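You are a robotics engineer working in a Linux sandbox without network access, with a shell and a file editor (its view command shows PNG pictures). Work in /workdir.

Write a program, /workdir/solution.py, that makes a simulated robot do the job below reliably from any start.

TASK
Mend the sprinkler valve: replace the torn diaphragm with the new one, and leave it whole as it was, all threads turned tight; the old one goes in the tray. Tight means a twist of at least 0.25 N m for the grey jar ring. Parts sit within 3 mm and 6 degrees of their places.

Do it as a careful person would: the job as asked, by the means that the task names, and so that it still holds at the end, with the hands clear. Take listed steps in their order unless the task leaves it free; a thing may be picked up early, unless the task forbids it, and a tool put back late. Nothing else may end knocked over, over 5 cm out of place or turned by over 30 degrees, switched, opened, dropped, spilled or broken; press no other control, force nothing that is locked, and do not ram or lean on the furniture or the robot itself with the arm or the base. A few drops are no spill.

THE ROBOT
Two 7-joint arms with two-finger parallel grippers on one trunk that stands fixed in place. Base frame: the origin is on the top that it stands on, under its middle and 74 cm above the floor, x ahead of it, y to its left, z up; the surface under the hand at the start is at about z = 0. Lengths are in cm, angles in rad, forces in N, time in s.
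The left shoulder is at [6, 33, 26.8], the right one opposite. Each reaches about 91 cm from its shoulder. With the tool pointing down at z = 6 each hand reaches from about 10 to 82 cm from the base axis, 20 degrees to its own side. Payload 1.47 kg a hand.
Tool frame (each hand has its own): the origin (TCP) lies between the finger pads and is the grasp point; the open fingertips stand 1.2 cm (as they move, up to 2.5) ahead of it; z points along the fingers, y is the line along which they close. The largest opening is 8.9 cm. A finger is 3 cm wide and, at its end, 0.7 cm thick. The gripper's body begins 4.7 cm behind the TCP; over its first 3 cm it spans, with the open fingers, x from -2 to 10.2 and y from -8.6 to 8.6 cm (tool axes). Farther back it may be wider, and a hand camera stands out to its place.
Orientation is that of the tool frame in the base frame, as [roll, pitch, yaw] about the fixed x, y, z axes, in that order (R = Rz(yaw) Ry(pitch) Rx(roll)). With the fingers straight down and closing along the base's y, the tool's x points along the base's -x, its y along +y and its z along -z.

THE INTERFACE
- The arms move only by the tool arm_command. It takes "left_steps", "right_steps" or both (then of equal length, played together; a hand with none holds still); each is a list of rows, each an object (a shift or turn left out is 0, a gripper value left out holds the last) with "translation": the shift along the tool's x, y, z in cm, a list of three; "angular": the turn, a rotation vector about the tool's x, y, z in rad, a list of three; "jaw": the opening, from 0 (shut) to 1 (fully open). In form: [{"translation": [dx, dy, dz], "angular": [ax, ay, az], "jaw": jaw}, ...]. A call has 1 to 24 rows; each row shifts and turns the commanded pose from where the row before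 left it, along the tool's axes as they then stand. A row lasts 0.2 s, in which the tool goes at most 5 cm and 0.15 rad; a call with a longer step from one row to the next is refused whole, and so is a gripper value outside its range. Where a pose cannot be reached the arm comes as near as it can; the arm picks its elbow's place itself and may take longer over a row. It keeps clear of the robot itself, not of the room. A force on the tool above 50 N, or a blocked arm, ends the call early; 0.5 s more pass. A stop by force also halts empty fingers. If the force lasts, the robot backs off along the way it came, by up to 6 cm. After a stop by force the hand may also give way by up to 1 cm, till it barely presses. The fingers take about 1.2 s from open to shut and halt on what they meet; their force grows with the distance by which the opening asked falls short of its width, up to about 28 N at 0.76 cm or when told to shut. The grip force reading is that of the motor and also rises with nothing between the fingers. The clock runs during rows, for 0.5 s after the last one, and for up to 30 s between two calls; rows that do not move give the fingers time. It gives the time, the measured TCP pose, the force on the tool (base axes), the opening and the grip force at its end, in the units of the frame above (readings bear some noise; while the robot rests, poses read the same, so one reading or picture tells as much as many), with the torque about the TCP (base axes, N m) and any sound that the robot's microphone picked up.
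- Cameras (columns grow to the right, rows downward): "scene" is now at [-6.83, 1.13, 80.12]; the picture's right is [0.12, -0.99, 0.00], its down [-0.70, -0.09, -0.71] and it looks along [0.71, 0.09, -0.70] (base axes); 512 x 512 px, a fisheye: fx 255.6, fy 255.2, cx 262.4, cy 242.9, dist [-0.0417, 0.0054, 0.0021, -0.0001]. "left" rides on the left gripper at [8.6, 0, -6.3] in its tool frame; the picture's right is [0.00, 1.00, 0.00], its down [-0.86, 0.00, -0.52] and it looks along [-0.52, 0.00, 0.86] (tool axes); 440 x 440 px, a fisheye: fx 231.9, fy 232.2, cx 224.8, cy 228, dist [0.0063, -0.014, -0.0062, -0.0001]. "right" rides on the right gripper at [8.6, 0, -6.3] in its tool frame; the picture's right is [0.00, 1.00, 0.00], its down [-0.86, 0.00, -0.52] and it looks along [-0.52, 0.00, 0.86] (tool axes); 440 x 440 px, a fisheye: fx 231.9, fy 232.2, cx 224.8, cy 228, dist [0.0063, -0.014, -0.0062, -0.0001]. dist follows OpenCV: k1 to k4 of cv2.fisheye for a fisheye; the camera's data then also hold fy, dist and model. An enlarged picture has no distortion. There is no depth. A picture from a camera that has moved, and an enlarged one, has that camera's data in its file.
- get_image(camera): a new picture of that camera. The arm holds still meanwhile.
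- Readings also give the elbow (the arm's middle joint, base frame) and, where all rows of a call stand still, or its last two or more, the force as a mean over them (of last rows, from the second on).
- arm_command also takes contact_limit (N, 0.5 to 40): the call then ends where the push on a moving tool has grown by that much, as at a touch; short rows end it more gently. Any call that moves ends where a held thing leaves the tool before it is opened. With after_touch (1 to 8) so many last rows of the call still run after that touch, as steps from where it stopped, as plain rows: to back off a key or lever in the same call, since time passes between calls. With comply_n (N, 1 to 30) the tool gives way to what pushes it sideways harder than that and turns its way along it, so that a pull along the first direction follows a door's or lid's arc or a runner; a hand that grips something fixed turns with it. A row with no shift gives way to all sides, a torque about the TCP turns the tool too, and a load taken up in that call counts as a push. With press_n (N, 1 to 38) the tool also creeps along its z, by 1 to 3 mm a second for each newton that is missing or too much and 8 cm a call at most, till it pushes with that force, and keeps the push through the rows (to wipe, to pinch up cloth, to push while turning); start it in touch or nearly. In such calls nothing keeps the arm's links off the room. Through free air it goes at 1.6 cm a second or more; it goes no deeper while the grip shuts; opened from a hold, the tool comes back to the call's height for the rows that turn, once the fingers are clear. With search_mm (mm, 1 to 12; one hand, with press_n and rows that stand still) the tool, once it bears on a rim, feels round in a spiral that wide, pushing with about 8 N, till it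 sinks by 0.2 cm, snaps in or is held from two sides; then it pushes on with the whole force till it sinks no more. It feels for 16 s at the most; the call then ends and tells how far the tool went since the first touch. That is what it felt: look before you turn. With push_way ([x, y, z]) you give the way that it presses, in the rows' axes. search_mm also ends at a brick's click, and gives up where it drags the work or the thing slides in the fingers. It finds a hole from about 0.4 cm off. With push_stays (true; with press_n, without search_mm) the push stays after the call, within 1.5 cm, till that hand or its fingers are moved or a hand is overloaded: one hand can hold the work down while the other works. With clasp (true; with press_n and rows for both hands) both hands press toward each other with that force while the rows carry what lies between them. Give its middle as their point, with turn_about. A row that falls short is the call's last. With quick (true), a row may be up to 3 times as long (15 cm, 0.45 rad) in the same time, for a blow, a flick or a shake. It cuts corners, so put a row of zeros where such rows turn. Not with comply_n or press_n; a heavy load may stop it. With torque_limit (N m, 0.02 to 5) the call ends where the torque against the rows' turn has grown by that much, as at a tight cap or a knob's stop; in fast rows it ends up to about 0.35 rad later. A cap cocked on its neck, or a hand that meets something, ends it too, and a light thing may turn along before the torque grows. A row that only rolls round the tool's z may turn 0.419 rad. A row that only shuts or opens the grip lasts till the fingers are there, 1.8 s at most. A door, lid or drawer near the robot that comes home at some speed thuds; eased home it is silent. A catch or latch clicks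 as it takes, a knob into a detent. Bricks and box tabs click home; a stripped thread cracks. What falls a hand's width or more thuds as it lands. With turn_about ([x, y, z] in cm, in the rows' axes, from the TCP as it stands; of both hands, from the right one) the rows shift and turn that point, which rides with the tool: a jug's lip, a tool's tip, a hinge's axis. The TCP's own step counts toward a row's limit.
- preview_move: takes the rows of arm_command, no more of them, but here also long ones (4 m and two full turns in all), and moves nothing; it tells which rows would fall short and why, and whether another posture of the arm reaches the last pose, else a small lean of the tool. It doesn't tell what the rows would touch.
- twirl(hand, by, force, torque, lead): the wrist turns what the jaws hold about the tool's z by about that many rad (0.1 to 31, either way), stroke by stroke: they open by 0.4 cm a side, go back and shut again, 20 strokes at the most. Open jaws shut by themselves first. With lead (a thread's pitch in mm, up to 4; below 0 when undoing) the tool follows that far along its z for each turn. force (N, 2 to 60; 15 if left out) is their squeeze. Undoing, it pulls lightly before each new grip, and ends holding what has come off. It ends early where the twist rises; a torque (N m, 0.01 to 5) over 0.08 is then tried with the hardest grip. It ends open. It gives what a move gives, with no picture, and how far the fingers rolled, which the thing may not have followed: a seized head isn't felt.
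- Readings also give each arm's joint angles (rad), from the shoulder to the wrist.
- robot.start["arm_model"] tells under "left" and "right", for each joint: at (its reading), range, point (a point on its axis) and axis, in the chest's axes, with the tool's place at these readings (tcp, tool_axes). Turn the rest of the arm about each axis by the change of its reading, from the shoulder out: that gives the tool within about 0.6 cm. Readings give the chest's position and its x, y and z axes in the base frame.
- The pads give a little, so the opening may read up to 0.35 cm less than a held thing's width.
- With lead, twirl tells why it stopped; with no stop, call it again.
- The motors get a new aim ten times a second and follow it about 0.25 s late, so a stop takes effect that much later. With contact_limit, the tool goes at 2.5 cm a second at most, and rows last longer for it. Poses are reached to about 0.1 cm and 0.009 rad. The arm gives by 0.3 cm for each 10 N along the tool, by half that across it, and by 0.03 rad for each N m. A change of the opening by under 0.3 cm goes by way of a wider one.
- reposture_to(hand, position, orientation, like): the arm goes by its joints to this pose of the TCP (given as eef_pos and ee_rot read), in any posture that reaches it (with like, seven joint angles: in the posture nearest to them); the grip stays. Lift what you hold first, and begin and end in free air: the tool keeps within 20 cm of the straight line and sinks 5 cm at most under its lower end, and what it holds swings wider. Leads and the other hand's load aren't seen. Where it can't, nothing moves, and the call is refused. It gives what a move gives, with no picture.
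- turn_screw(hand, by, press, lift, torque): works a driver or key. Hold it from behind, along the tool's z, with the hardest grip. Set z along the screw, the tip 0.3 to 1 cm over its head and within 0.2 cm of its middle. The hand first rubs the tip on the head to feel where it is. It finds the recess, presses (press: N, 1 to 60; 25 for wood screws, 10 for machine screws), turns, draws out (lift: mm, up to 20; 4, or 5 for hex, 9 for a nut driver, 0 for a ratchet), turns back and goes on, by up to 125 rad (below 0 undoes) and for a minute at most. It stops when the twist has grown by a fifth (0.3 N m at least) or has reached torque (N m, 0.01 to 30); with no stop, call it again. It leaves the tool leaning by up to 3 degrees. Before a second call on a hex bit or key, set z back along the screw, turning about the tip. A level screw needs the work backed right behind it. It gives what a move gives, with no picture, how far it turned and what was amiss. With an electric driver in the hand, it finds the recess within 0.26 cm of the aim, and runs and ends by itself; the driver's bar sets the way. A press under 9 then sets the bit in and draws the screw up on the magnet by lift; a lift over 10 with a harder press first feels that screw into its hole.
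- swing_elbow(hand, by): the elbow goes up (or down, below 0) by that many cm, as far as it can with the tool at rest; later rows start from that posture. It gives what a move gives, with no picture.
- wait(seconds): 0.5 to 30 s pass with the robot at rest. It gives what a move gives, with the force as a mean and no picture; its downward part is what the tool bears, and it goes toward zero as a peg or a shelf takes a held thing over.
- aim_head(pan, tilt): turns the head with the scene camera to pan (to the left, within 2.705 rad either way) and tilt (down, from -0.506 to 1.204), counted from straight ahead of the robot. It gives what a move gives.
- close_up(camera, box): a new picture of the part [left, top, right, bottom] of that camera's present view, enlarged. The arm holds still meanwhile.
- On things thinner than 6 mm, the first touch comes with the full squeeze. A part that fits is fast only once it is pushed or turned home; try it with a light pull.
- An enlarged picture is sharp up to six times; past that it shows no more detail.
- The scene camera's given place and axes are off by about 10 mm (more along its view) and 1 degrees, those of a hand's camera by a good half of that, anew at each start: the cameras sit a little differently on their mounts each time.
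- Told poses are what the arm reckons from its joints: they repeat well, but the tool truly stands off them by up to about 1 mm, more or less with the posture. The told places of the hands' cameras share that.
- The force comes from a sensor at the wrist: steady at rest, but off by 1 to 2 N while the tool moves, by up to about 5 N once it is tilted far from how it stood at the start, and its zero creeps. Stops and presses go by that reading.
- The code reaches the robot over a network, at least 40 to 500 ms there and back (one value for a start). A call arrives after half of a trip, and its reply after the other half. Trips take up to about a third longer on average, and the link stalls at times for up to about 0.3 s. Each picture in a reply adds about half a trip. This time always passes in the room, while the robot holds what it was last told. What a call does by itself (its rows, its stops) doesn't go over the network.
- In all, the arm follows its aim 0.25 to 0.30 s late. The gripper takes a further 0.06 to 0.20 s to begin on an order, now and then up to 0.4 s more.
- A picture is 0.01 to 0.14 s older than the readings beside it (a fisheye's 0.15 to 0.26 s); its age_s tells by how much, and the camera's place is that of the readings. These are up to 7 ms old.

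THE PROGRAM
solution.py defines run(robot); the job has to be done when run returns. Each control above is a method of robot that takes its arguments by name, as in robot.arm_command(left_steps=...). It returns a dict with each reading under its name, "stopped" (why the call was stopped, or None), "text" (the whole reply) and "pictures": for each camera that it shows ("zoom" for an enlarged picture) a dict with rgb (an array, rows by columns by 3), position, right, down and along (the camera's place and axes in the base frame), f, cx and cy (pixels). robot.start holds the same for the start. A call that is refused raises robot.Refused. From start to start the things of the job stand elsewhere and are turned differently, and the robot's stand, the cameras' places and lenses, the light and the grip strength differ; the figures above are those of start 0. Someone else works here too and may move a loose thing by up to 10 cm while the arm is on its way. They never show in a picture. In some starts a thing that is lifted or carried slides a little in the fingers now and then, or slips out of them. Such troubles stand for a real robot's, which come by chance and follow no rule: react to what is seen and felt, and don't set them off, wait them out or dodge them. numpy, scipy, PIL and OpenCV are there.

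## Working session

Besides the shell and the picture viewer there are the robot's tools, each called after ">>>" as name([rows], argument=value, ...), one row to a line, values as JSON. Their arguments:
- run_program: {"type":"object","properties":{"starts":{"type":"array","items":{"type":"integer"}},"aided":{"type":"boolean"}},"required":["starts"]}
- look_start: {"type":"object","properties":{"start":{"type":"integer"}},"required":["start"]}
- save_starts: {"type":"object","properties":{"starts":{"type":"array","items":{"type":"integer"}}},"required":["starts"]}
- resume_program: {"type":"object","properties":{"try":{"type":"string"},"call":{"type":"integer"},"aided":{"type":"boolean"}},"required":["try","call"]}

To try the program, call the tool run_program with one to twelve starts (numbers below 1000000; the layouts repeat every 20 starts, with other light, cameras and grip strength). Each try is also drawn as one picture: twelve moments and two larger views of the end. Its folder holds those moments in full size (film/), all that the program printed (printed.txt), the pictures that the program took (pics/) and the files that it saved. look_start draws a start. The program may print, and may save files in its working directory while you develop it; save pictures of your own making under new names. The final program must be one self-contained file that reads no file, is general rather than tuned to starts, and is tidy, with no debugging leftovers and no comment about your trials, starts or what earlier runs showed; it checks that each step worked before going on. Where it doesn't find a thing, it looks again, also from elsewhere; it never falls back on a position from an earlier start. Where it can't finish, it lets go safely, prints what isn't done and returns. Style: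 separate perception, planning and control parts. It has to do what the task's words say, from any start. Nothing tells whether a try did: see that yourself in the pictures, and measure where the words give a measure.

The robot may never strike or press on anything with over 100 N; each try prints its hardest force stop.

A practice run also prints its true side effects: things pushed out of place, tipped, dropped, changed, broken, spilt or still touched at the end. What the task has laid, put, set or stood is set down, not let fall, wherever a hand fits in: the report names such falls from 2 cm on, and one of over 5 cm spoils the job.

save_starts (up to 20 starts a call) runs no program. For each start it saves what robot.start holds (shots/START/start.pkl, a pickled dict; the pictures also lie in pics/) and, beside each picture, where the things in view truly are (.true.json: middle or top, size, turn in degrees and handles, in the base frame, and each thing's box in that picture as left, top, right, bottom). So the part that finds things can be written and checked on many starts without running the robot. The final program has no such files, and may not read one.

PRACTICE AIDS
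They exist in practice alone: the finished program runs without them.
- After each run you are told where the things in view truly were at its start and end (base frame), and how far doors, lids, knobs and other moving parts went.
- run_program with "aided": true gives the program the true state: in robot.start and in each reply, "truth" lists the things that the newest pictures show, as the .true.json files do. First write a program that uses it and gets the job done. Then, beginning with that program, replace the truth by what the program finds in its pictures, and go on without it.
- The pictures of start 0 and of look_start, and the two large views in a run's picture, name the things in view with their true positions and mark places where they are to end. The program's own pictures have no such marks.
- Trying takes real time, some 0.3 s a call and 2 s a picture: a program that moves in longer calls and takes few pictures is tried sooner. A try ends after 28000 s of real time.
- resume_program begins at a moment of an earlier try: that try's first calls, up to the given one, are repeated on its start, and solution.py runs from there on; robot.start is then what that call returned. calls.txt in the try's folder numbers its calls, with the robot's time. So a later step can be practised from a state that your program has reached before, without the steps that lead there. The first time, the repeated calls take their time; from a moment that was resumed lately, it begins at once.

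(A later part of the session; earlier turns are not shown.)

View /workdir/runs/034_start120/film.png

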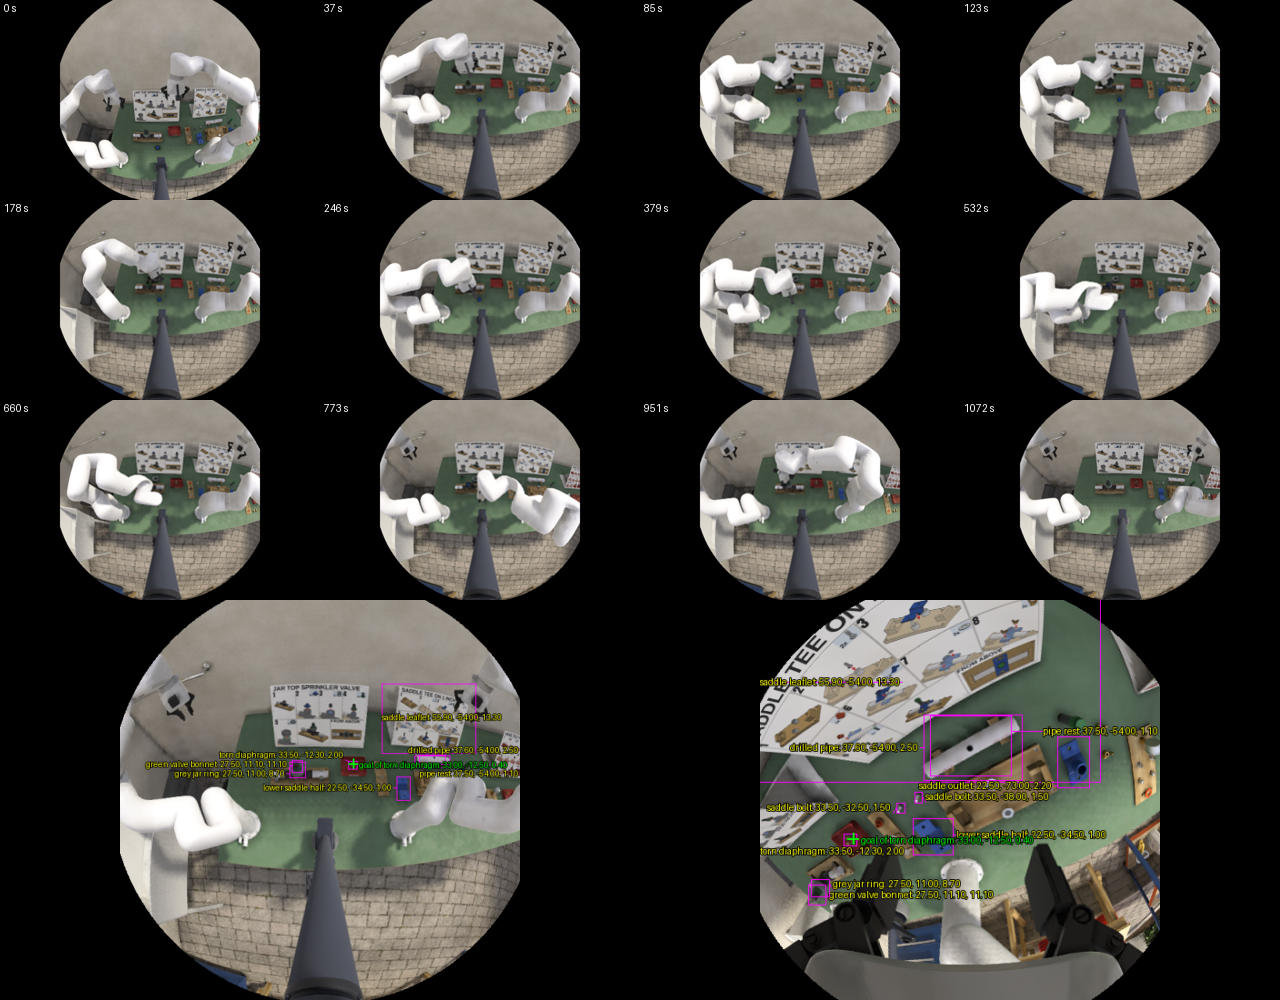

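```bash
cd /workdir && ls runs/034_start120 && cat runs/034_start120/printed.txt && ls runs/034_start120/pics | wc -l && cut -c1-170 runs/034_start120/calls.txt | sed -n 1,5p
```

```text
calls.txt
film
film.png
pics
printed.txt
solution.py
put in the spring: the spring did not go in
put in the spring: the spring did not go in
The valve is mended and the torn diaphragm is in the tray.
170
1 1.5 s wait
2 2.6 s arm_command
3 8.4 s arm_command
4 10.1 s arm_command
5 15.8 s arm_command
```

```bash
cd /workdir && cat src/e_job.py | sed -n 1,420p
```

```text
# ======================================================================================
# The job
# ======================================================================================

STROKE = 3.0
TIGHT = 0.45        # N m
ATTEMPTS = 6        # at picking a part up
SETBACKS = 6        # that one step may suffer
BROKEN_FIT = (ValueError, cv2.error)    # what a fit raises on a picture that gives it nothing to go by

Step = namedtuple('Step', 'name action essential', defaults=[True])


class Job:
    def __init__(self, robot):
        self.link = Link(robot)
        self.link.settle()
        self.arms = [Arm(self.link, 'left'), Arm(self.link, 'right')]
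        self.table = Table()
        self.surveyed = self.binned = self.tight = self.checked = False

    # ---- getting about ----------------------------------------------------------------

    def rest(self, arm):
        """Takes an arm up and out to its own side."""
        aside = frame([40, arm.sign * 54, max(36.0, arm.aim[2, 3])], downward(arm.sign * 0.55))
        if not self.surveyed or self.travel([aside]) is None:
            arm.move(at_height(arm.aim, aside[2, 3]))
            arm.move(aside)

    def travel(self, tools, rise=0.0, tries=8):
        """Goes to `rise` over the first of the tool poses that is in reach and gives that pose, else None."""
        arm = self.arm
        obstacles = self.table.obstacles()
        remaining = list(tools)
        for _ in range(min(tries, len(remaining))):
            tool = remaining.pop(0)
            for route in plan_routes(obstacles, arm.side, arm.aim, shifted(tool, z=rise), arm.body()):
                if arm.can_follow([*route, tool]):
                    try:
                        for stop in route:
                            arm.keep_elbow_up()
                            arm.move(stop)
                        return tool
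                    except FellShort:
                        break
            remaining.sort(key=lambda other: np.trace(other[:3, :3].T @ tool[:3, :3]) > 2.85)
        return None

    def hover(self, place, height, shunned_eye=None):
        """Goes over a place so that the camera sees it, and not as from a given eye; tells whether it could."""
        point = place[:3, 3]
        tools = [tool_over(place, heading, height) for heading in headings_at(self.arm.side, place)]
        if shunned_eye is not None:
            tools = [tool for tool in tools
                     if angle_between((tool @ NOMINAL_MOUNT)[:3, 3] - point, shunned_eye - point) > 0.45]
        return self.travel(rank_tools(self.table.obstacles(), self.arm.side, tools, self.arm.gap, point)) is not None

    def use(self, arm):
        """Changes to an arm, and calibrates its camera if that has not been done."""
        if arm is not self.arm:
            self.rest(self.arm)
            self.arm = arm
        if arm.valve is None:
            self.calibrate()

    def other_arm(self):
        return self.arms[self.arm is self.arms[0]]

    # ---- looking ----------------------------------------------------------------------

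    def head_view(self, point, radius):
        camera = camera_pose(self.link.robot.get_image(camera='scene')['pictures']['scene'])
        picture = self.link.close_up('scene', transform(inverse(camera), point), radius)
        return View(picture, camera_pose(picture))

    def survey(self):
        """Finds the valve, the tray and the new diaphragm with the head camera and maps the table."""
        table = self.table = Table()
        for arm in self.arms:
            self.rest(arm)
        for pan, tilt in ((0, 1.19), (0.4, 1.0), (-0.4, 1.0)):
            self.link.act('aim_head', pan=pan, tilt=tilt)
            wide = self.head_view([27, 0, 0], 50)
            board = find_board(wide, Table.POINTS)
            close = self.head_view(board.pose[:3, 3] + [0, 0, 10], 8)
            valve = locate(close, table.stack(), [board.pose], 3, FREE * 0.3)
            if board.support > 0.25 and valve.support > 0.35:
                break
        else:
            raise Trouble('the valve was not found')
        table.board = frame([*valve.pose[:2, 3], 0], board.pose[:3, :3])
        table.clutter += 20 * (Table.POINTS[..., 0] > board.pose[0, 3] + 14)
        self.use(self.arm)
        wide.camera = shifted(wide.camera, *(self.arm.valve - valve.pose)[:3, 3])
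        table.board = frame(self.arm.valve[:3, 3], board.pose[:3, :3])
        table.board = refine([wide], Plate(*BOARD), table.board, [1e-4] * 5 + [0.1]).pose
        tray = find_tray(wide, Table.POINTS)
        table.tray = tray.pose if tray.support > 0.4 else None
        table.survey(wide)
        blue = blobs(Table.POINTS, wide.colours(Table.POINTS + [0, 0, 1.6])['blue'], 1, 16)
        blue = [pose for pose in blue if not table.on_card(pose)]
        if blue:
            table.loose[NEW] = min(blue, key=lambda pose: apart(pose, table.board))
            table.survey(wide)
        else:
            table.lose(NEW, table.board)
        self.surveyed = True

    def calibrate(self):
        """Looks at the valve from several sides to learn its place and the hand camera's."""
        arm, shape = self.arm, self.table.stack()
        calibration = Calibration(shape, frame(self.table.board[:3, 3]))
        arm.set_gap(MAX_GAP)
        poses = [(0, 12, 0), (0, 4, -1.9), (0, 4, 1.9), (5, 5, 0), (0, 2, 0), (0, 7, 1), (-4, 5, -1), (0, 9, -0.5)]
        for aside, rise, twist in poses:
            valve = calibration.valve()
            height = shape.height + (rise if calibration.views else max(rise, 9))
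            if self.travel([tool_over(valve, outward(arm.side, valve) + twist, height) @ frame([0, aside, 0])]) is None:
                continue
            doubt = 2.0 if calibration.views else 4.5
            calibration.add(arm.look(valve[:3, 3] + [0, 0, shape.height - 3], 3.2 + 0.8 * doubt), doubt)
            arm.mount = calibration.mount()
            self.table.board = frame(calibration.valve()[:3, 3], self.table.board[:3, :3])
            if len(calibration.views) >= 5 and np.median(calibration.finish()) > 0.5:
                arm.mount, arm.valve = calibration.mount(), calibration.valve()
                return
        raise Trouble(f'the {arm.side} camera could not be calibrated on the valve')

    def screens(self, part):
        return [(self.table.stack(without=part), self.arm.valve)]

    def seat_of(self, part):
        return shifted(self.arm.valve, z=part.seat)

    def look_at(self, part, pose, reach):
        shape = part.shape
        return self.arm.look(middle_of(shape, pose), max(shape.radius, shape.height / 2) + reach + 0.5)

    def sight(self, part, guess, reach, upright=None):
        """Looks for a part near a pose with the hand camera; gives its pose or None.

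        `upright` tells that it stands level at the guessed height; it is taken from the guess if left out.
        """
        upright = lean_of(guess) < 1e-3 if upright is None else upright
        view = self.look_at(part, guess, reach)
        found = locate(view, part.shape, [guess], reach, LEVEL if upright else FREE, self.screens(part))
        if not is_recognised([view], part, found, self.screens(part)):
            return None
        floor = self.table.floor(middle_of(part.shape, found.pose))
        return found.pose if upright else grounded(view, part.shape, found.pose, floor)

    def is_seated(self, part, foot):
        pose = self.sight(part, shifted(self.arm.valve, z=foot), 0.5, upright=False)
        return pose is not None and abs(pose[2, 3] - foot) < 0.3 and lean_of(pose) < 0.08

    def vantage_points(self, first):
        """Goes over a place and then over the rest of the table, giving a wide view from each."""
        spots = [frame([x, self.table.board[1, 3] + y, 0]) for x in (14, 36) for y in (-34, -16, 0, 16)]
        for spot in [first] + sorted(spots, key=lambda spot: apart(spot, first)):
            if self.hover(frame([max(spot[0, 3], 17), spot[1, 3], 0]), 24):
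                yield spot, self.arm.look(spot[:3, 3], 19)

    def examine(self, part, point):
        """Looks at a point from two sides for a part that may lie in any way; gives its pose or None."""
        table, shape, screens = self.table, part.shape, self.screens(part)

        def candidates(near, reach):
            view = self.look_at(part, frame(near), reach + 1)
            return view, [found for found in locate_tumbled(view, part, near, reach, screens)
                          if found.support > 0.9 * SEEN[part] and table.allows(part, found.pose)]

        far, first = candidates(point, 3.5)
        if not first:
            return None
        near = np.r_[middle_of(shape, max(first, key=lambda found: found.support).pose)[:2], point[2]]
        if not self.hover(frame(near), 10 + shape.height, far.camera[:3, 3]):
            return None
        close, second = candidates(near, 2.5)
        fits = ([triangulate(far, close, shape, found.pose, screens) for found in first]
                + [triangulate(close, far, shape, found.pose, screens) for found in second])
        for found in sorted(fits, key=lambda fit: -fit.support):
            if is_recognised([far, close], part, found, screens, expected=False) and table.allows(part, found.pose):
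                return grounded(close, shape, found.pose, table.floor(middle_of(shape, found.pose)))
        return None

    def search(self, part):
        """Finds a lost part, be it in the valve, on it or anywhere on the table."""
        table, last, seat = self.table, self.table.lost[part], self.seat_of(part)
        self.arm.set_gap(opening_for(part.width))
        near_valve = apart(last, seat) < 7
        if near_valve and self.hover(seat, part.grip + 6) and self.is_seated(part, part.seat):
            table.put_inside(part)
            return
        for spot, view in self.vantage_points(last):
            for point in table.hiding_places(view, spot) + [seat[:3, 3]] * int(near_valve and apart(spot, seat) < 20):
                pose = self.examine(part, point)
                if pose is not None:
                    table.put_loose(part, pose)
                    return
        raise Trouble(f'the {part.name} was not found')

    def keep_track(self, part, reach):
        """Looks at a loose part again, and searches for it if it has gone; tells whether it was still there."""
        seen = self.sight(part, self.table.place_of(part), reach)
        if seen is None:
            self.table.lose(part, self.table.place_of(part))
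            self.search(part)
        else:
            self.table.loose[part] = seen
        return seen is not None

    def find_tray(self):
        first = self.table.board if self.table.tray is None else self.table.tray
        for spot, view in self.vantage_points(first):
            points = patch_around(spot, 20, 0.4)
            held = [] if self.arm.part is None else [(self.arm.part.shape, view.tool @ self.arm.grip)]
            tray = find_tray(view, points, view.screened(points, held))
            if tray.support > 0.55:
                self.table.tray = tray.pose
                return
        raise Trouble('the tray was not found')

    def check_grip(self):
        """Measures anew how the held part sits in the fingers."""
        arm = self.arm
        arm.settle()
        view = self.look_at(arm.part, arm.pose @ arm.grip, 0.7)
        found = track_held(view, arm.part.shape, view.tool @ arm.grip, self.screens(arm.part))
        if found.support > SEEN[arm.part]:
            arm.grip = inverse(view.tool) @ found.pose

    # ---- handling ---------------------------------------------------------------------

    def lower_onto(self, tool, force):
        """Feels its way down to a grasp; tells whether it got there."""
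        return not self.arm.feel(tool, force, 0.4) or self.arm.pose[2, 3] < tool[2, 3] + 0.3

    def take(self, part, pose, grasp):
        """Shuts the fingers on a part; tells whether they hold it.

        In a rough grasp the part may swing round, and so be held narrower than planned.
        """
        arm = self.arm
        arm.set_gap(max(part.squeeze, grasp.width - 0.7) if grasp.kind == SLANTED else part.squeeze)
        least = part.squeeze + 0.2 if grasp.kind == ANYHOW else grasp.width - 0.3
        if not least < arm.gap < grasp.width + 0.15:
            arm.set_gap(opening_for(grasp.width))
            return False
        seen = self.sight(part, pose, 0.5)
        arm.hold(part, pose if seen is None else seen, grasp.kind)
        return True

    def check_seat(self, part):
        """Lifts the open hand off a part in the valve and makes sure that the part is seated."""
        self.arm.move(shifted(self.arm.aim, z=4))
        if not self.is_seated(part, part.seat):
            self.table.lose(part, self.arm.valve)
            raise Trouble(f'the {part.name} is not seated')

    def take_from_valve(self, part):
        arm, seat = self.arm, self.seat_of(part)
        arm.set_gap(opening_for(part.width))
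        tools = [tool_over(seat, outward(arm.side, seat) + twist, part.grip) for twist in (0, 1, -1)]
        tool = self.travel(tools, rise=4)
        if tool is None:
            raise Trouble('the valve is out of reach')
        if not (self.lower_onto(tool, 6) and self.take(part, seat, Grasp(tool, part.width, UPRIGHT))):
            self.check_seat(part)
            raise Trouble(f'the fingers did not get hold of the {part.name}')
        self.lift_out()

    def lift(self, rise):
        """Draws the held part straight up, or puts it back if it catches; tells whether it came free."""
        arm, start = self.arm, self.arm.aim
        if not arm.feel(shifted(start, z=rise), 8, 0.4):
            return True
        arm.feel(shifted(start, z=-0.5), 12)
        arm.release()
        return False

    def lift_out(self):
        """Lifts the held part till it is clear of the valve."""
        arm, part = self.arm, self.arm.part
        self.table.inside.remove(part)
        if not self.lift(self.table.stack().height + 1.0 - (arm.aim @ arm.grip)[2, 3]):
            self.table.put_inside(part)
            raise Trouble(f'the {part.name} caught on the valve')

    def reach_for(self, part, failed):
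        """Goes over the best grasp of a loose part that is in reach and gives it, else None.

        Headings like those that have `failed` come last.
        """
        arm = self.arm
        grasps = rank_grasps(self.table, arm.side, part, self.table.place_of(part))
        grasps.sort(key=lambda grasp: sum(abs(wrap(heading_of(grasp.tool) - heading)) < 0.6 for heading in failed))
        if not grasps:
            return None
        widths = [grasp.width for grasp in grasps]
        arm.set_gap(opening_for(min(widths)))
        tool = self.travel([grasp.tool for grasp in grasps], rise=6)
        chosen = next((grasp for grasp in grasps if grasp.tool is tool), None)
        if chosen is not None and chosen.width > min(widths):
            arm.set_gap(opening_for(chosen.width))
        return chosen

    def pick_up(self, part):
        """Takes a loose part with the arm that reaches it."""
        table, shape, failed, out_of_reach = self.table, part.shape, [], set()
        for _ in range(ATTEMPTS):
            arm, pose = self.arm, table.place_of(part)
            grasp = self.reach_for(part, failed)
            if grasp is None:
                out_of_reach.add(arm)
                if self.other_arm() in out_of_reach:
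                    break
                self.use(self.other_arm())
                continue
            if not self.keep_track(part, 2.0):
                failed.append(heading_of(grasp.tool))
                continue
            seen = table.place_of(part)
            if not are_alike(shape, seen, pose, 0.8):
                continue
            tool = shifted(grasp.tool, *(middle_of(shape, seen) - middle_of(shape, pose)))
            arm.move(at_height(tool, arm.aim[2, 3]))
            if self.lower_onto(tool, 5):
                pose = self.sight(part, seen, 1.0)
                if pose is None and grasp.kind != UPRIGHT:
                    pose = seen
                in_place = pose is not None and are_alike(shape, pose, seen, 0.4)
                if in_place and self.take(part, pose, grasp) and self.lift(1.5):
                    del table.loose[part]
                    return
            failed.append(heading_of(tool))
            arm.move(shifted(tool, z=6))
        table.lose(part, table.place_of(part))
        raise Trouble(f'the {part.name} could not be picked up')

    def set_down(self, place, slack):
        """Stands the held part on a place; tells whether it met the surface there, at most `slack` too high."""
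        arm, part = self.arm, self.arm.part
        tools = rank_tools(self.table.obstacles(), arm.side,
                           [arm.tool_for(place, heading) for heading in headings_at(arm.side, place)],
                           opening_for(arm.grasp.width), place[:3, 3] + [0, 0, part.shape.height])
        tool = self.travel(tools, rise=6.5, tries=4)
        if tool is None:
            return False
        self.check_grip()
        tool = arm.tool_for(place, heading_of(tool))
        arm.move(shifted(tool, z=6.5))
        touched = arm.feel(shifted(tool, z=1.0), 5, 0.4) or arm.feel(shifted(tool, z=-0.8), 2.5)
        hand_sunk = max(0.0, place[2, 3] - transform(tool, Fingers(arm.gap).underside())[:, 2].min())
        if not touched or arm.pose[2, 3] > tool[2, 3] + hand_sunk + slack:
            arm.move(shifted(tool, z=6.5))
            return False
        self.table.loose[part] = frame([*(arm.pose @ arm.grip)[:2, 3], place[2, 3]])
        arm.release()
        arm.move(shifted(arm.aim, z=5))
        self.keep_track(part, 1.0)
        return True

    def park(self):
        part = self.arm.part
        for attempt, spot in zip(range(10), self.table.parking_spots(part)):
            if self.set_down(spot, min(0.3 + 0.3 * attempt, 1.2)):
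                return
        raise Trouble(f'no place was found for the {part.name}')

    def fetch(self, part):
        """Sees to it that the hand holds that part upright, or nothing; a toppled part is stood up first."""
        for _ in range(ATTEMPTS):
            if self.arm.part is not None and (self.arm.part is not part or self.arm.grasp.kind != UPRIGHT):
                self.park()
            if self.arm.part is part:
                return
            self.pick_up(part)
        raise Trouble(f'the {part.name} could not be stood up')

    def insert(self):
        """Lowers the held part onto its seat in the valve."""
        arm, part = self.arm, self.arm.part
        seat = self.seat_of(part)
        clear = self.table.stack().height + SLIDE + 1.0 - part.seat
        tool = self.travel([arm.tool_for(seat, outward(arm.side, seat) + twist) for twist in (0, 1, -1)], rise=clear)
        if tool is None:
            raise Trouble('the valve is out of reach')

        def over_seat(height):
            return shifted(arm.tool_for(seat, heading_of(tool)), z=height)

        def gap_to_seat():
            return (arm.pose @ arm.grip)[2, 3] - part.seat

        self.check_grip()
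        arm.move(over_seat(clear))
        for attempt in range(4):
            arm.feel(over_seat(part.entry + 0.5), 4, 0.4)
            self.check_grip()
            arm.move(over_seat(part.entry + 0.5))
            arm.line_up(seat)
            arm.feel(shifted(arm.aim, z=-part.entry - 0.7), 2.5)
            if gap_to_seat() > 0.25:
                arm.press(6, **({'comply_n': 1} if attempt < 2 else {'search_mm': 3}))
            if gap_to_seat() <= 0.25:
                return
            arm.move(shifted(arm.aim, z=part.entry + 0.5 - gap_to_seat()))
        self.park()
        raise Trouble(f'the {part.name} did not go in')

    # ---- the ring's thread ------------------------------------------------------------

    def grip_ring(self, twist):
        """Takes the ring on the valve, with the wrist turned by `twist`."""
        arm = self.arm
        arm.set_gap(opening_for(RING.width))
        height = self.table.ring_foot + RING.grip
        tool = tool_over(arm.valve, outward(arm.side, arm.valve) + twist, height)
```

```bash
cd /workdir && ls runs/034_start120/pics | tr '\n' ' ' | cut -c1-3000; echo; sed -n 420,600p src/e_job.py
```

```text
000_left.json 000_left.png 000_right.json 000_right.png 000_scene.json 000_scene.png 010_scene.json 010_scene.png 012_zoom.json 012_zoom.png 013_scene.json 013_scene.png 014_zoom.json 014_zoom.png 021_zoom.json 021_zoom.png 027_zoom.json 027_zoom.png 035_zoom.json 035_zoom.png 042_zoom.json 042_zoom.png 048_zoom.json 048_zoom.png 113_zoom.json 113_zoom.png 121_zoom.json 121_zoom.png 131_zoom.json 131_zoom.png 139_zoom.json 139_zoom.png 147_zoom.json 147_zoom.png 156_zoom.json 156_zoom.png 164_zoom.json 164_zoom.png 172_zoom.json 172_zoom.png 181_zoom.json 181_zoom.png 187_zoom.json 187_zoom.png 193_zoom.json 193_zoom.png 201_zoom.json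 201_zoom.png 206_zoom.json 206_zoom.png 207_zoom.json 207_zoom.png 214_zoom.json 214_zoom.png 218_zoom.json 218_zoom.png 221_zoom.json 221_zoom.png 229_zoom.json 229_zoom.png 233_zoom.json 233_zoom.png 242_zoom.json 242_zoom.png 249_zoom.json 249_zoom.png 253_zoom.json 253_zoom.png 256_zoom.json 256_zoom.png 264_zoom.json 264_zoom.png 268_zoom.json 268_zoom.png 281_zoom.json 281_zoom.png 298_zoom.json 298_zoom.png 307_zoom.json 307_zoom.png 321_zoom.json 321_zoom.png 328_zoom.json 328_zoom.png 337_zoom.json 337_zoom.png 341_zoom.json 341_zoom.png 344_zoom.json 344_zoom.png 352_zoom.json 352_zoom.png 356_zoom.json 356_zoom.png 364_zoom.json 364_zoom.png 373_zoom.json 373_zoom.png 383_zoom.json 383_zoom.png 399_zoom.json 399_zoom.png 407_zoom.json 407_zoom.png 417_zoom.json 417_zoom.png 422_zoom.json 422_zoom.png 429_zoom.json 429_zoom.png 434_zoom.json 434_zoom.png 439_zoom.json 439_zoom.png 446_zoom.json 446_zoom.png 451_zoom.json 451_zoom.png 457_zoom.json 457_zoom.png 463_zoom.json 463_zoom.png 464_zoom.json 464_zoom.png 469_zoom.json 469_zoom.png 476_zoom.json 476_zoom.png 480_zoom.json 480_zoom.png 483_zoom.json 483_zoom.png 490_zoom.json 490_zoom.png 494_zoom.json 494_zoom.png 510_zoom.json 510_zoom.png 516_zoom.json 516_zoom.png 520_zoom.json 520_zoom.png 523_zoom.json 523_zoom.png 532_zoom.json 532_zoom.png 536_zoom.json 536_zoom.png 549_zoom.json 549_zoom.png 555_zoom.json 555_zoom.png 560_zoom.json 560_zoom.png 563_zoom.json 563_zoom.png 570_zoom.json 570_zoom.png 574_zoom.json 574_zoom.png 582_zoom.json 582_zoom.png 619_zoom.json 619_zoom.png 631_zoom.json 631_zoom.png 636_zoom.json 636_zoom.png 637_zoom.json 637_zoom.png 

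        tool = tool_over(arm.valve, outward(arm.side, arm.valve) + twist, height)
        if apart(arm.aim, tool) < 0.6 and abs(arm.aim[2, 3] - height) < 1.2:
            arm.move(tool_over(arm.valve, heading_of(arm.aim), height))
            arm.roll(wrap(heading_of(arm.aim) - outward(arm.side, arm.valve)) - twist)
        elif self.travel([tool], rise=6) is None or not self.lower_onto(tool, 6):
            raise Trouble('the fingers did not get down to the ring')
        arm.set_gap(RING.squeeze)
        if abs(arm.gap - RING.width) > 0.3:
            arm.set_gap(opening_for(RING.width))
            raise Trouble('the fingers did not get hold of the ring')

    def turn_ring(self, angle, **options):
        """Gives the ring one stroke; tells whether that was stopped."""
        self.grip_ring(angle / 2)
        stopped = self.arm.roll(angle, rate=0.3, lead=PITCH, **options)
        self.table.ring_foot = np.clip(self.table.ring_foot - PITCH * angle / (2 * np.pi), RING_HOME, RING.seat)
        return stopped

    def unscrew_ring(self):
        arm = self.arm
        for _ in range(16):
            self.turn_ring(-STROKE)
            if not arm.feel(shifted(arm.aim, z=0.6), 5):
                arm.hold(RING, frame(transform(arm.pose, [0, 0, RING.grip])))
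                self.lift_out()
                return
        raise Trouble('the ring did not come off')

    def let_go_of_ring(self):
        self.arm.set_gap(opening_for(RING.width))
        self.arm.move(shifted(self.arm.aim, z=4))

    def tighten_ring(self):
        """Screws the ring down, makes sure that it is home and not cocked, and only then turns it tight."""
        arm = self.arm
        for _ in range(12):
            if self.turn_ring(STROKE, torque_limit=0.12):
                break
        self.let_go_of_ring()
        if not self.is_seated(RING, RING_HOME):
            self.unscrew_ring()
            raise Trouble('the ring did not go down on its thread')
        self.table.ring_foot = RING_HOME
        self.grip_ring(STROKE / 2)
        reply = self.link.act('twirl', hand=arm.side, by=4, force=30, torque=TIGHT, lead=10 * PITCH)
        arm.aim = arm.pose
        self.let_go_of_ring()
        if 'rose to the torque' not in reply['text'] or not self.is_seated(RING, RING_HOME):
            raise Trouble('the ring is not tight')
        self.tight = True

    # ---- the steps --------------------------------------------------------------------

    def take_out(self, part):
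        self.fetch(None)
        if part is RING:
            self.unscrew_ring()
        else:
            self.take_from_valve(part)

    def discard(self):
        if self.is_binned():
            self.check_tray()
            return
        self.fetch(TORN)
        for attempt in range(4):
            self.find_tray()
            if self.set_down(frame([*self.table.tray[:2, 3], TRAY_FLOOR]), 0.3 + 0.3 * attempt):
                self.check_tray()
                return
        raise Trouble('the tray could not be reached')

    def is_binned(self):
        pose = self.table.loose.get(TORN)
        return pose is not None and self.table.in_tray(middle_of(TORN.shape, pose)) and bottom_of(TORN.shape, pose) < 1

    def check_tray(self):
        """Makes sure that the torn diaphragm lies in the tray."""
        self.binned = False
        self.find_tray()
        self.keep_track(TORN, 1.0)
        if not self.is_binned():
            raise Trouble('the torn diaphragm is not in the tray')
        self.binned, self.checked = True, self.tight

    def install(self, part):
        self.fetch(part)
        self.insert()
        self.arm.release()
        self.table.put_inside(part)
        self.check_seat(part)

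    def remaining(self):
        """The steps that are still to be done, in their order."""
        table, steps = self.table, []
        if not self.surveyed:
            steps.append(Step('find the valve', self.survey))
        steps += [Step(f'find the {part.name}', partial(self.search, part), part is not TORN) for part in table.lost]
        steps += [Step(f'lift the {part.name} off the valve', partial(self.fetch, part))
                  for part, pose in table.loose.items() if table.on_valve(pose)]
        if TORN in table.inside:
            steps += [Step(f'take out the {part.name}', partial(self.take_out, part)) for part in table.inside[::-1]]
        if not self.binned:
            steps.append(Step('put the torn diaphragm in the tray', self.discard, False))
        steps += [Step(f'put in the {part.name}', partial(self.install, part))
                  for part in (NEW, SPRING, BONNET, RING) if TORN in table.inside or part not in table.inside]
        if not self.tight:
            steps.append(Step('tighten the ring', self.tighten_ring))
        if self.binned and not self.checked:
            steps.append(Step('check the tray', self.check_tray, False))
        return steps

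    def work(self):
        """Goes through the steps till none is left or one that the rest depend on has failed too often.

        The other arm takes over at every second setback of a step.
        """
        setbacks, stuck = Counter(), False
        while True:
            steps = [step for step in self.remaining() if step.essential or setbacks[step.name] < SETBACKS]
            if not steps or setbacks[steps[0].name] >= SETBACKS:
                return
            step = steps[0]
            try:
                if stuck:
                    stuck = False
                    self.fetch(None)
                    self.use(self.other_arm())
                else:
                    step.action()
            except (Trouble, *BROKEN_FIT) as trouble:
                print(f'{step.name}: {trouble}')
                setbacks[step.name] += 1
                if isinstance(trouble, Dropped):
                    self.table.lose(trouble.part, trouble.place)
                else:
                    stuck = self.surveyed and setbacks[step.name] % 2 == 0

    def let_go(self):
        """Lowers a part that is still held onto whatever is below."""
        if self.arm.part is not None:
            self.arm.feel(at_height(self.arm.aim, 2), 4, 0.4)
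            self.arm.release()

    def finish(self):
        """Puts down what is still held and takes the hand clear."""
        for action in (partial(self.fetch, None), self.let_go, partial(self.rest, self.arm)):
            try:
                action()
            except (Trouble, *BROKEN_FIT) as trouble:
                print(trouble)


def run(robot):
    job = Job(robot)
    try:
        job.work()
    finally:
        job.finish()
    undone = [step.name for step in job.remaining()]
    print('Not done: ' + '; '.join(undone) if undone else 'The valve is mended and the torn diaphragm is in the tray.')
```

```bash
cd /workdir && cat src/d_control.py
```

```text
# ======================================================================================
# Control
# ======================================================================================

LOW_ELBOW = 45.0


class FellShort(Trouble):
    """The arm could not get to a pose."""


class Dropped(Trouble):
    """The held part has left the fingers."""

    def __init__(self, part, place):
        super().__init__(f'the {part.name} slipped out of the fingers')
        self.part, self.place = part, place


class Link:
    """The robot, with its latest readings."""

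    def __init__(self, robot):
        self.robot, self.readings, self.settled = robot, robot.start, False

    def act(self, control, **arguments):
        try:
            self.readings = getattr(self.robot, control)(**arguments)
        except self.robot.Refused as refusal:
            raise Trouble(f'{control} was refused: {refusal}')
        self.settled = False
        return self.readings

    def settle(self):
        if not self.settled:
            self.act('wait', seconds=0.8)
            self.settled = True

    def close_up(self, camera, local, radius):
        """An enlarged picture of the ball of that radius round a point given in the camera's frame."""
        lens = self.robot.start['pictures'][camera]
        size = lens['rgb'].shape[0]
        aside = max(np.hypot(*local[:2]), 1e-6)
        middle = [lens['cx'], lens['cy']] + lens['f'] * np.arctan2(aside, local[2]) * local[:2] / aside
        half = np.clip(lens['f'] * np.arctan(radius / np.linalg.norm(local)), size / 12, size / 2.8)
        u, v = np.clip(middle, half, size - half)
        self.settle()
        box = [int(u - half), int(v - half), int(u + half), int(v + half)]
        return self.robot.close_up(camera=camera, box=box)['pictures']['zoom']


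class Arm:
    """One arm with its gripper and its camera."""

    def __init__(self, link, side):
        self.link, self.side = link, side
        self.sign = 1 if side == 'left' else -1
        self.offsets = []           # of the tool's place as the camera's data give it, from its reading
        self.mount = NOMINAL_MOUNT
        self.valve = None           # the valve's axis as this arm sees it, once its camera is calibrated
        self.part = None            # what it holds
        self.grip = None            # that part's pose in the tool frame
        self.grasp = None           # how it was taken
        self.caution = {}           # options for all further moves, once something unseen has been met
        self.aim = self.pose

    def reading(self, name):
        return self.link.readings[f'{self.side}_{name}']

    @property
    def pose(self):
        offset = np.mean(self.offsets, 0) if self.offsets else 0
        axes = Rotation.from_euler('xyz', self.reading('ee_rot')).as_matrix()
        return frame(np.array(self.reading('eef_pos')) + offset, axes)

    @property
    def gap(self):
        return self.reading('finger_gap')

    @property
    def twist(self):
        return self.sign * self.reading('joint angles')[6]

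    def body(self):
        """Points on the hand and on what it holds, also should that slide, in the tool frame."""
        points = Fingers(self.gap).underside()
        if self.part is None:
            return points
        held = transform(self.grip, self.part.shape.hull[::3])
        return np.vstack([points, held, held + [0, 0, SLIDE]])

    def settle(self):
        """Lets the arm come to rest, and reckons further moves from where it really is."""
        self.link.settle()
        self.aim = self.pose
        self.check_hold()

    def check_hold(self):
        if self.part is not None and self.gap < self.grasp.width - 0.28:
            part, self.part = self.part, None
            raise Dropped(part, self.pose)

    def hold(self, part, pose, kind=UPRIGHT):
        """Notes that the fingers now hold a part that has the given pose."""
        self.part, self.grip, self.grasp = part, inverse(self.pose) @ pose, Grasp(self.pose, self.gap, kind)

    def tool_for(self, place, heading):
        tilt = np.arcsin(self.grasp.tool[2, 0]) if self.grasp.kind == ANYHOW else None
        return tool_for(place, heading, self.part.shape, self.grip, tilt)

    def look(self, point, radius):
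        self.settle()
        picture = self.link.close_up(self.side, transform(inverse(self.pose @ self.mount), point), radius)
        tool = camera_pose(picture) @ inverse(NOMINAL_MOUNT)
        self.offsets.append(tool[:3, 3] - self.reading('eef_pos'))
        self.aim = self.pose
        return View(picture, tool @ self.mount, tool, self.gap)

    @staticmethod
    def rows(start, poses):
        steps = [inverse(a) @ b for a, b in zip([start, *poses], poses)]
        return [{'translation': step[:3, 3].tolist(),
                 'angular': Rotation.from_matrix(step[:3, :3]).as_rotvec().tolist()} for step in steps]

    def can_follow(self, route):
        poses = [self.aim]
        for stop in route:
            if not np.allclose(stop, poses[-1], atol=0.003):
                unturned = abs(wrap(heading_of(poses[-1]) - heading_of(self.aim))) < 0.01
                poses += between(self.side, poses[-1], stop, 9.0, 0.6, self.twist if unturned else None)
        if len(poses) == 1:
            return True
        if len(poses) > 25:
            poses = [poses[k] for k in np.linspace(0, len(poses) - 1, 25).round().astype(int)]
        try:
            preview = self.link.robot.preview_move(**{f'{self.side}_steps': self.rows(poses[0], poses[1:])})
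        except self.link.robot.Refused:
            return False
        return 'fall short' not in preview['text']

    def command(self, rows, **options):
        """Sends rows and checks that a held part is still there; tells whether the call was stopped."""
        reply = self.link.act('arm_command', **{f'{self.side}_steps': rows}, **options)
        short = 'out of reach' in reply['text']
        if reply['stopped'] or short:
            self.aim = self.pose
        self.check_hold()
        if short:
            raise FellShort(f'the {self.side} arm fell short')
        return bool(reply['stopped'])

    def follow(self, poses, **options):
        for k in range(0, len(poses), 24):
            rows = self.rows(self.aim, poses[k:k + 24])
            self.aim = poses[k:k + 24][-1]
            if self.command(rows, **options):
                return True
        return False

    def feel(self, target, force, step=0.15):
        """Moves straight toward a pose till something pushes back; tells whether it did."""
        return self.follow(between(self.side, self.aim, target, step, 0.05, self.twist), contact_limit=force)

    def move(self, target):
        """Moves straight to a pose through free air."""
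        if np.allclose(target, self.aim, atol=0.003):
            return
        step = 4.0 if self.part is None else 2.5
        if self.follow(between(self.side, self.aim, target, step, 0.14, self.twist), **self.caution):
            self.caution = {'contact_limit': 15}
            raise Trouble(f'the {self.side} arm was stopped on its way')

    def keep_elbow_up(self):
        """Swings the elbow back up if it has sunk, which would bring the forearm near the table."""
        if self.reading('elbow')[2] < LOW_ELBOW:
            self.link.act('swing_elbow', hand=self.side, by=15)
            self.check_hold()

    def roll(self, angle, rate=0.41, lead=0.0, **options):
        """Turns about the tool's z, following a thread of the given pitch."""
        turns = np.linspace(0, angle, int(np.ceil(abs(angle) / rate)) + 1)[1:]
        return self.follow([self.aim @ frame([0, 0, lead * a / (2 * np.pi)], turn(z=a)) for a in turns], **options)

    def set_gap(self, gap):
        self.command([{'jaw': min(1.0, gap / MAX_GAP)}])

    def release(self):
        self.part = None
        self.set_gap(opening_for(self.grasp.width))

    def line_up(self, place):
        """Brings the foot of the held part over a place as closely as the arm can."""
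        for _ in range(5):
            self.settle()
            error = (place - self.pose @ self.grip)[:2, 3]
            if np.hypot(*error) < 0.05:
                break
            self.move(shifted(self.aim, *0.8 * error))

    def press(self, force, **options):
        """Pushes along the tool's z with the given force."""
        self.command([{'translation': [0, 0, 0]}] * 10, press_n=force, **options)
        self.aim = self.pose
```

```bash
cd /workdir && cat > dev/sheet.py <<'E'
import sys,glob,os
from PIL import Image, ImageDraw
run=sys.argv[1]; a,b=int(sys.argv[2]),int(sys.argv[3]); S=int(sys.argv[4]) if len(sys.argv)>4 else 240
fs=[f for f in sorted(glob.glob(f'runs/{run}/pics/*_zoom.png')) if a<=int(os.path.basename(f)[:3])<=b]
n=len(fs); C=max(1,1440//S); R=(n+C-1)//C
im=Image.new('RGB',(C*S,R*S))
for k,f in enumerate(fs):
    t=Image.open(f).convert('RGB').resize((S,S),Image.LANCZOS); ImageDraw.Draw(t).text((3,3),os.path.basename(f)[:3],fill=(255,255,0))
    im.paste(t,((k%C)*S,(k//C)*S))
im.save('pics/a.png')
E
python dev/sheet.py 034_start120 229 560 200
```

```text
(no output)
```

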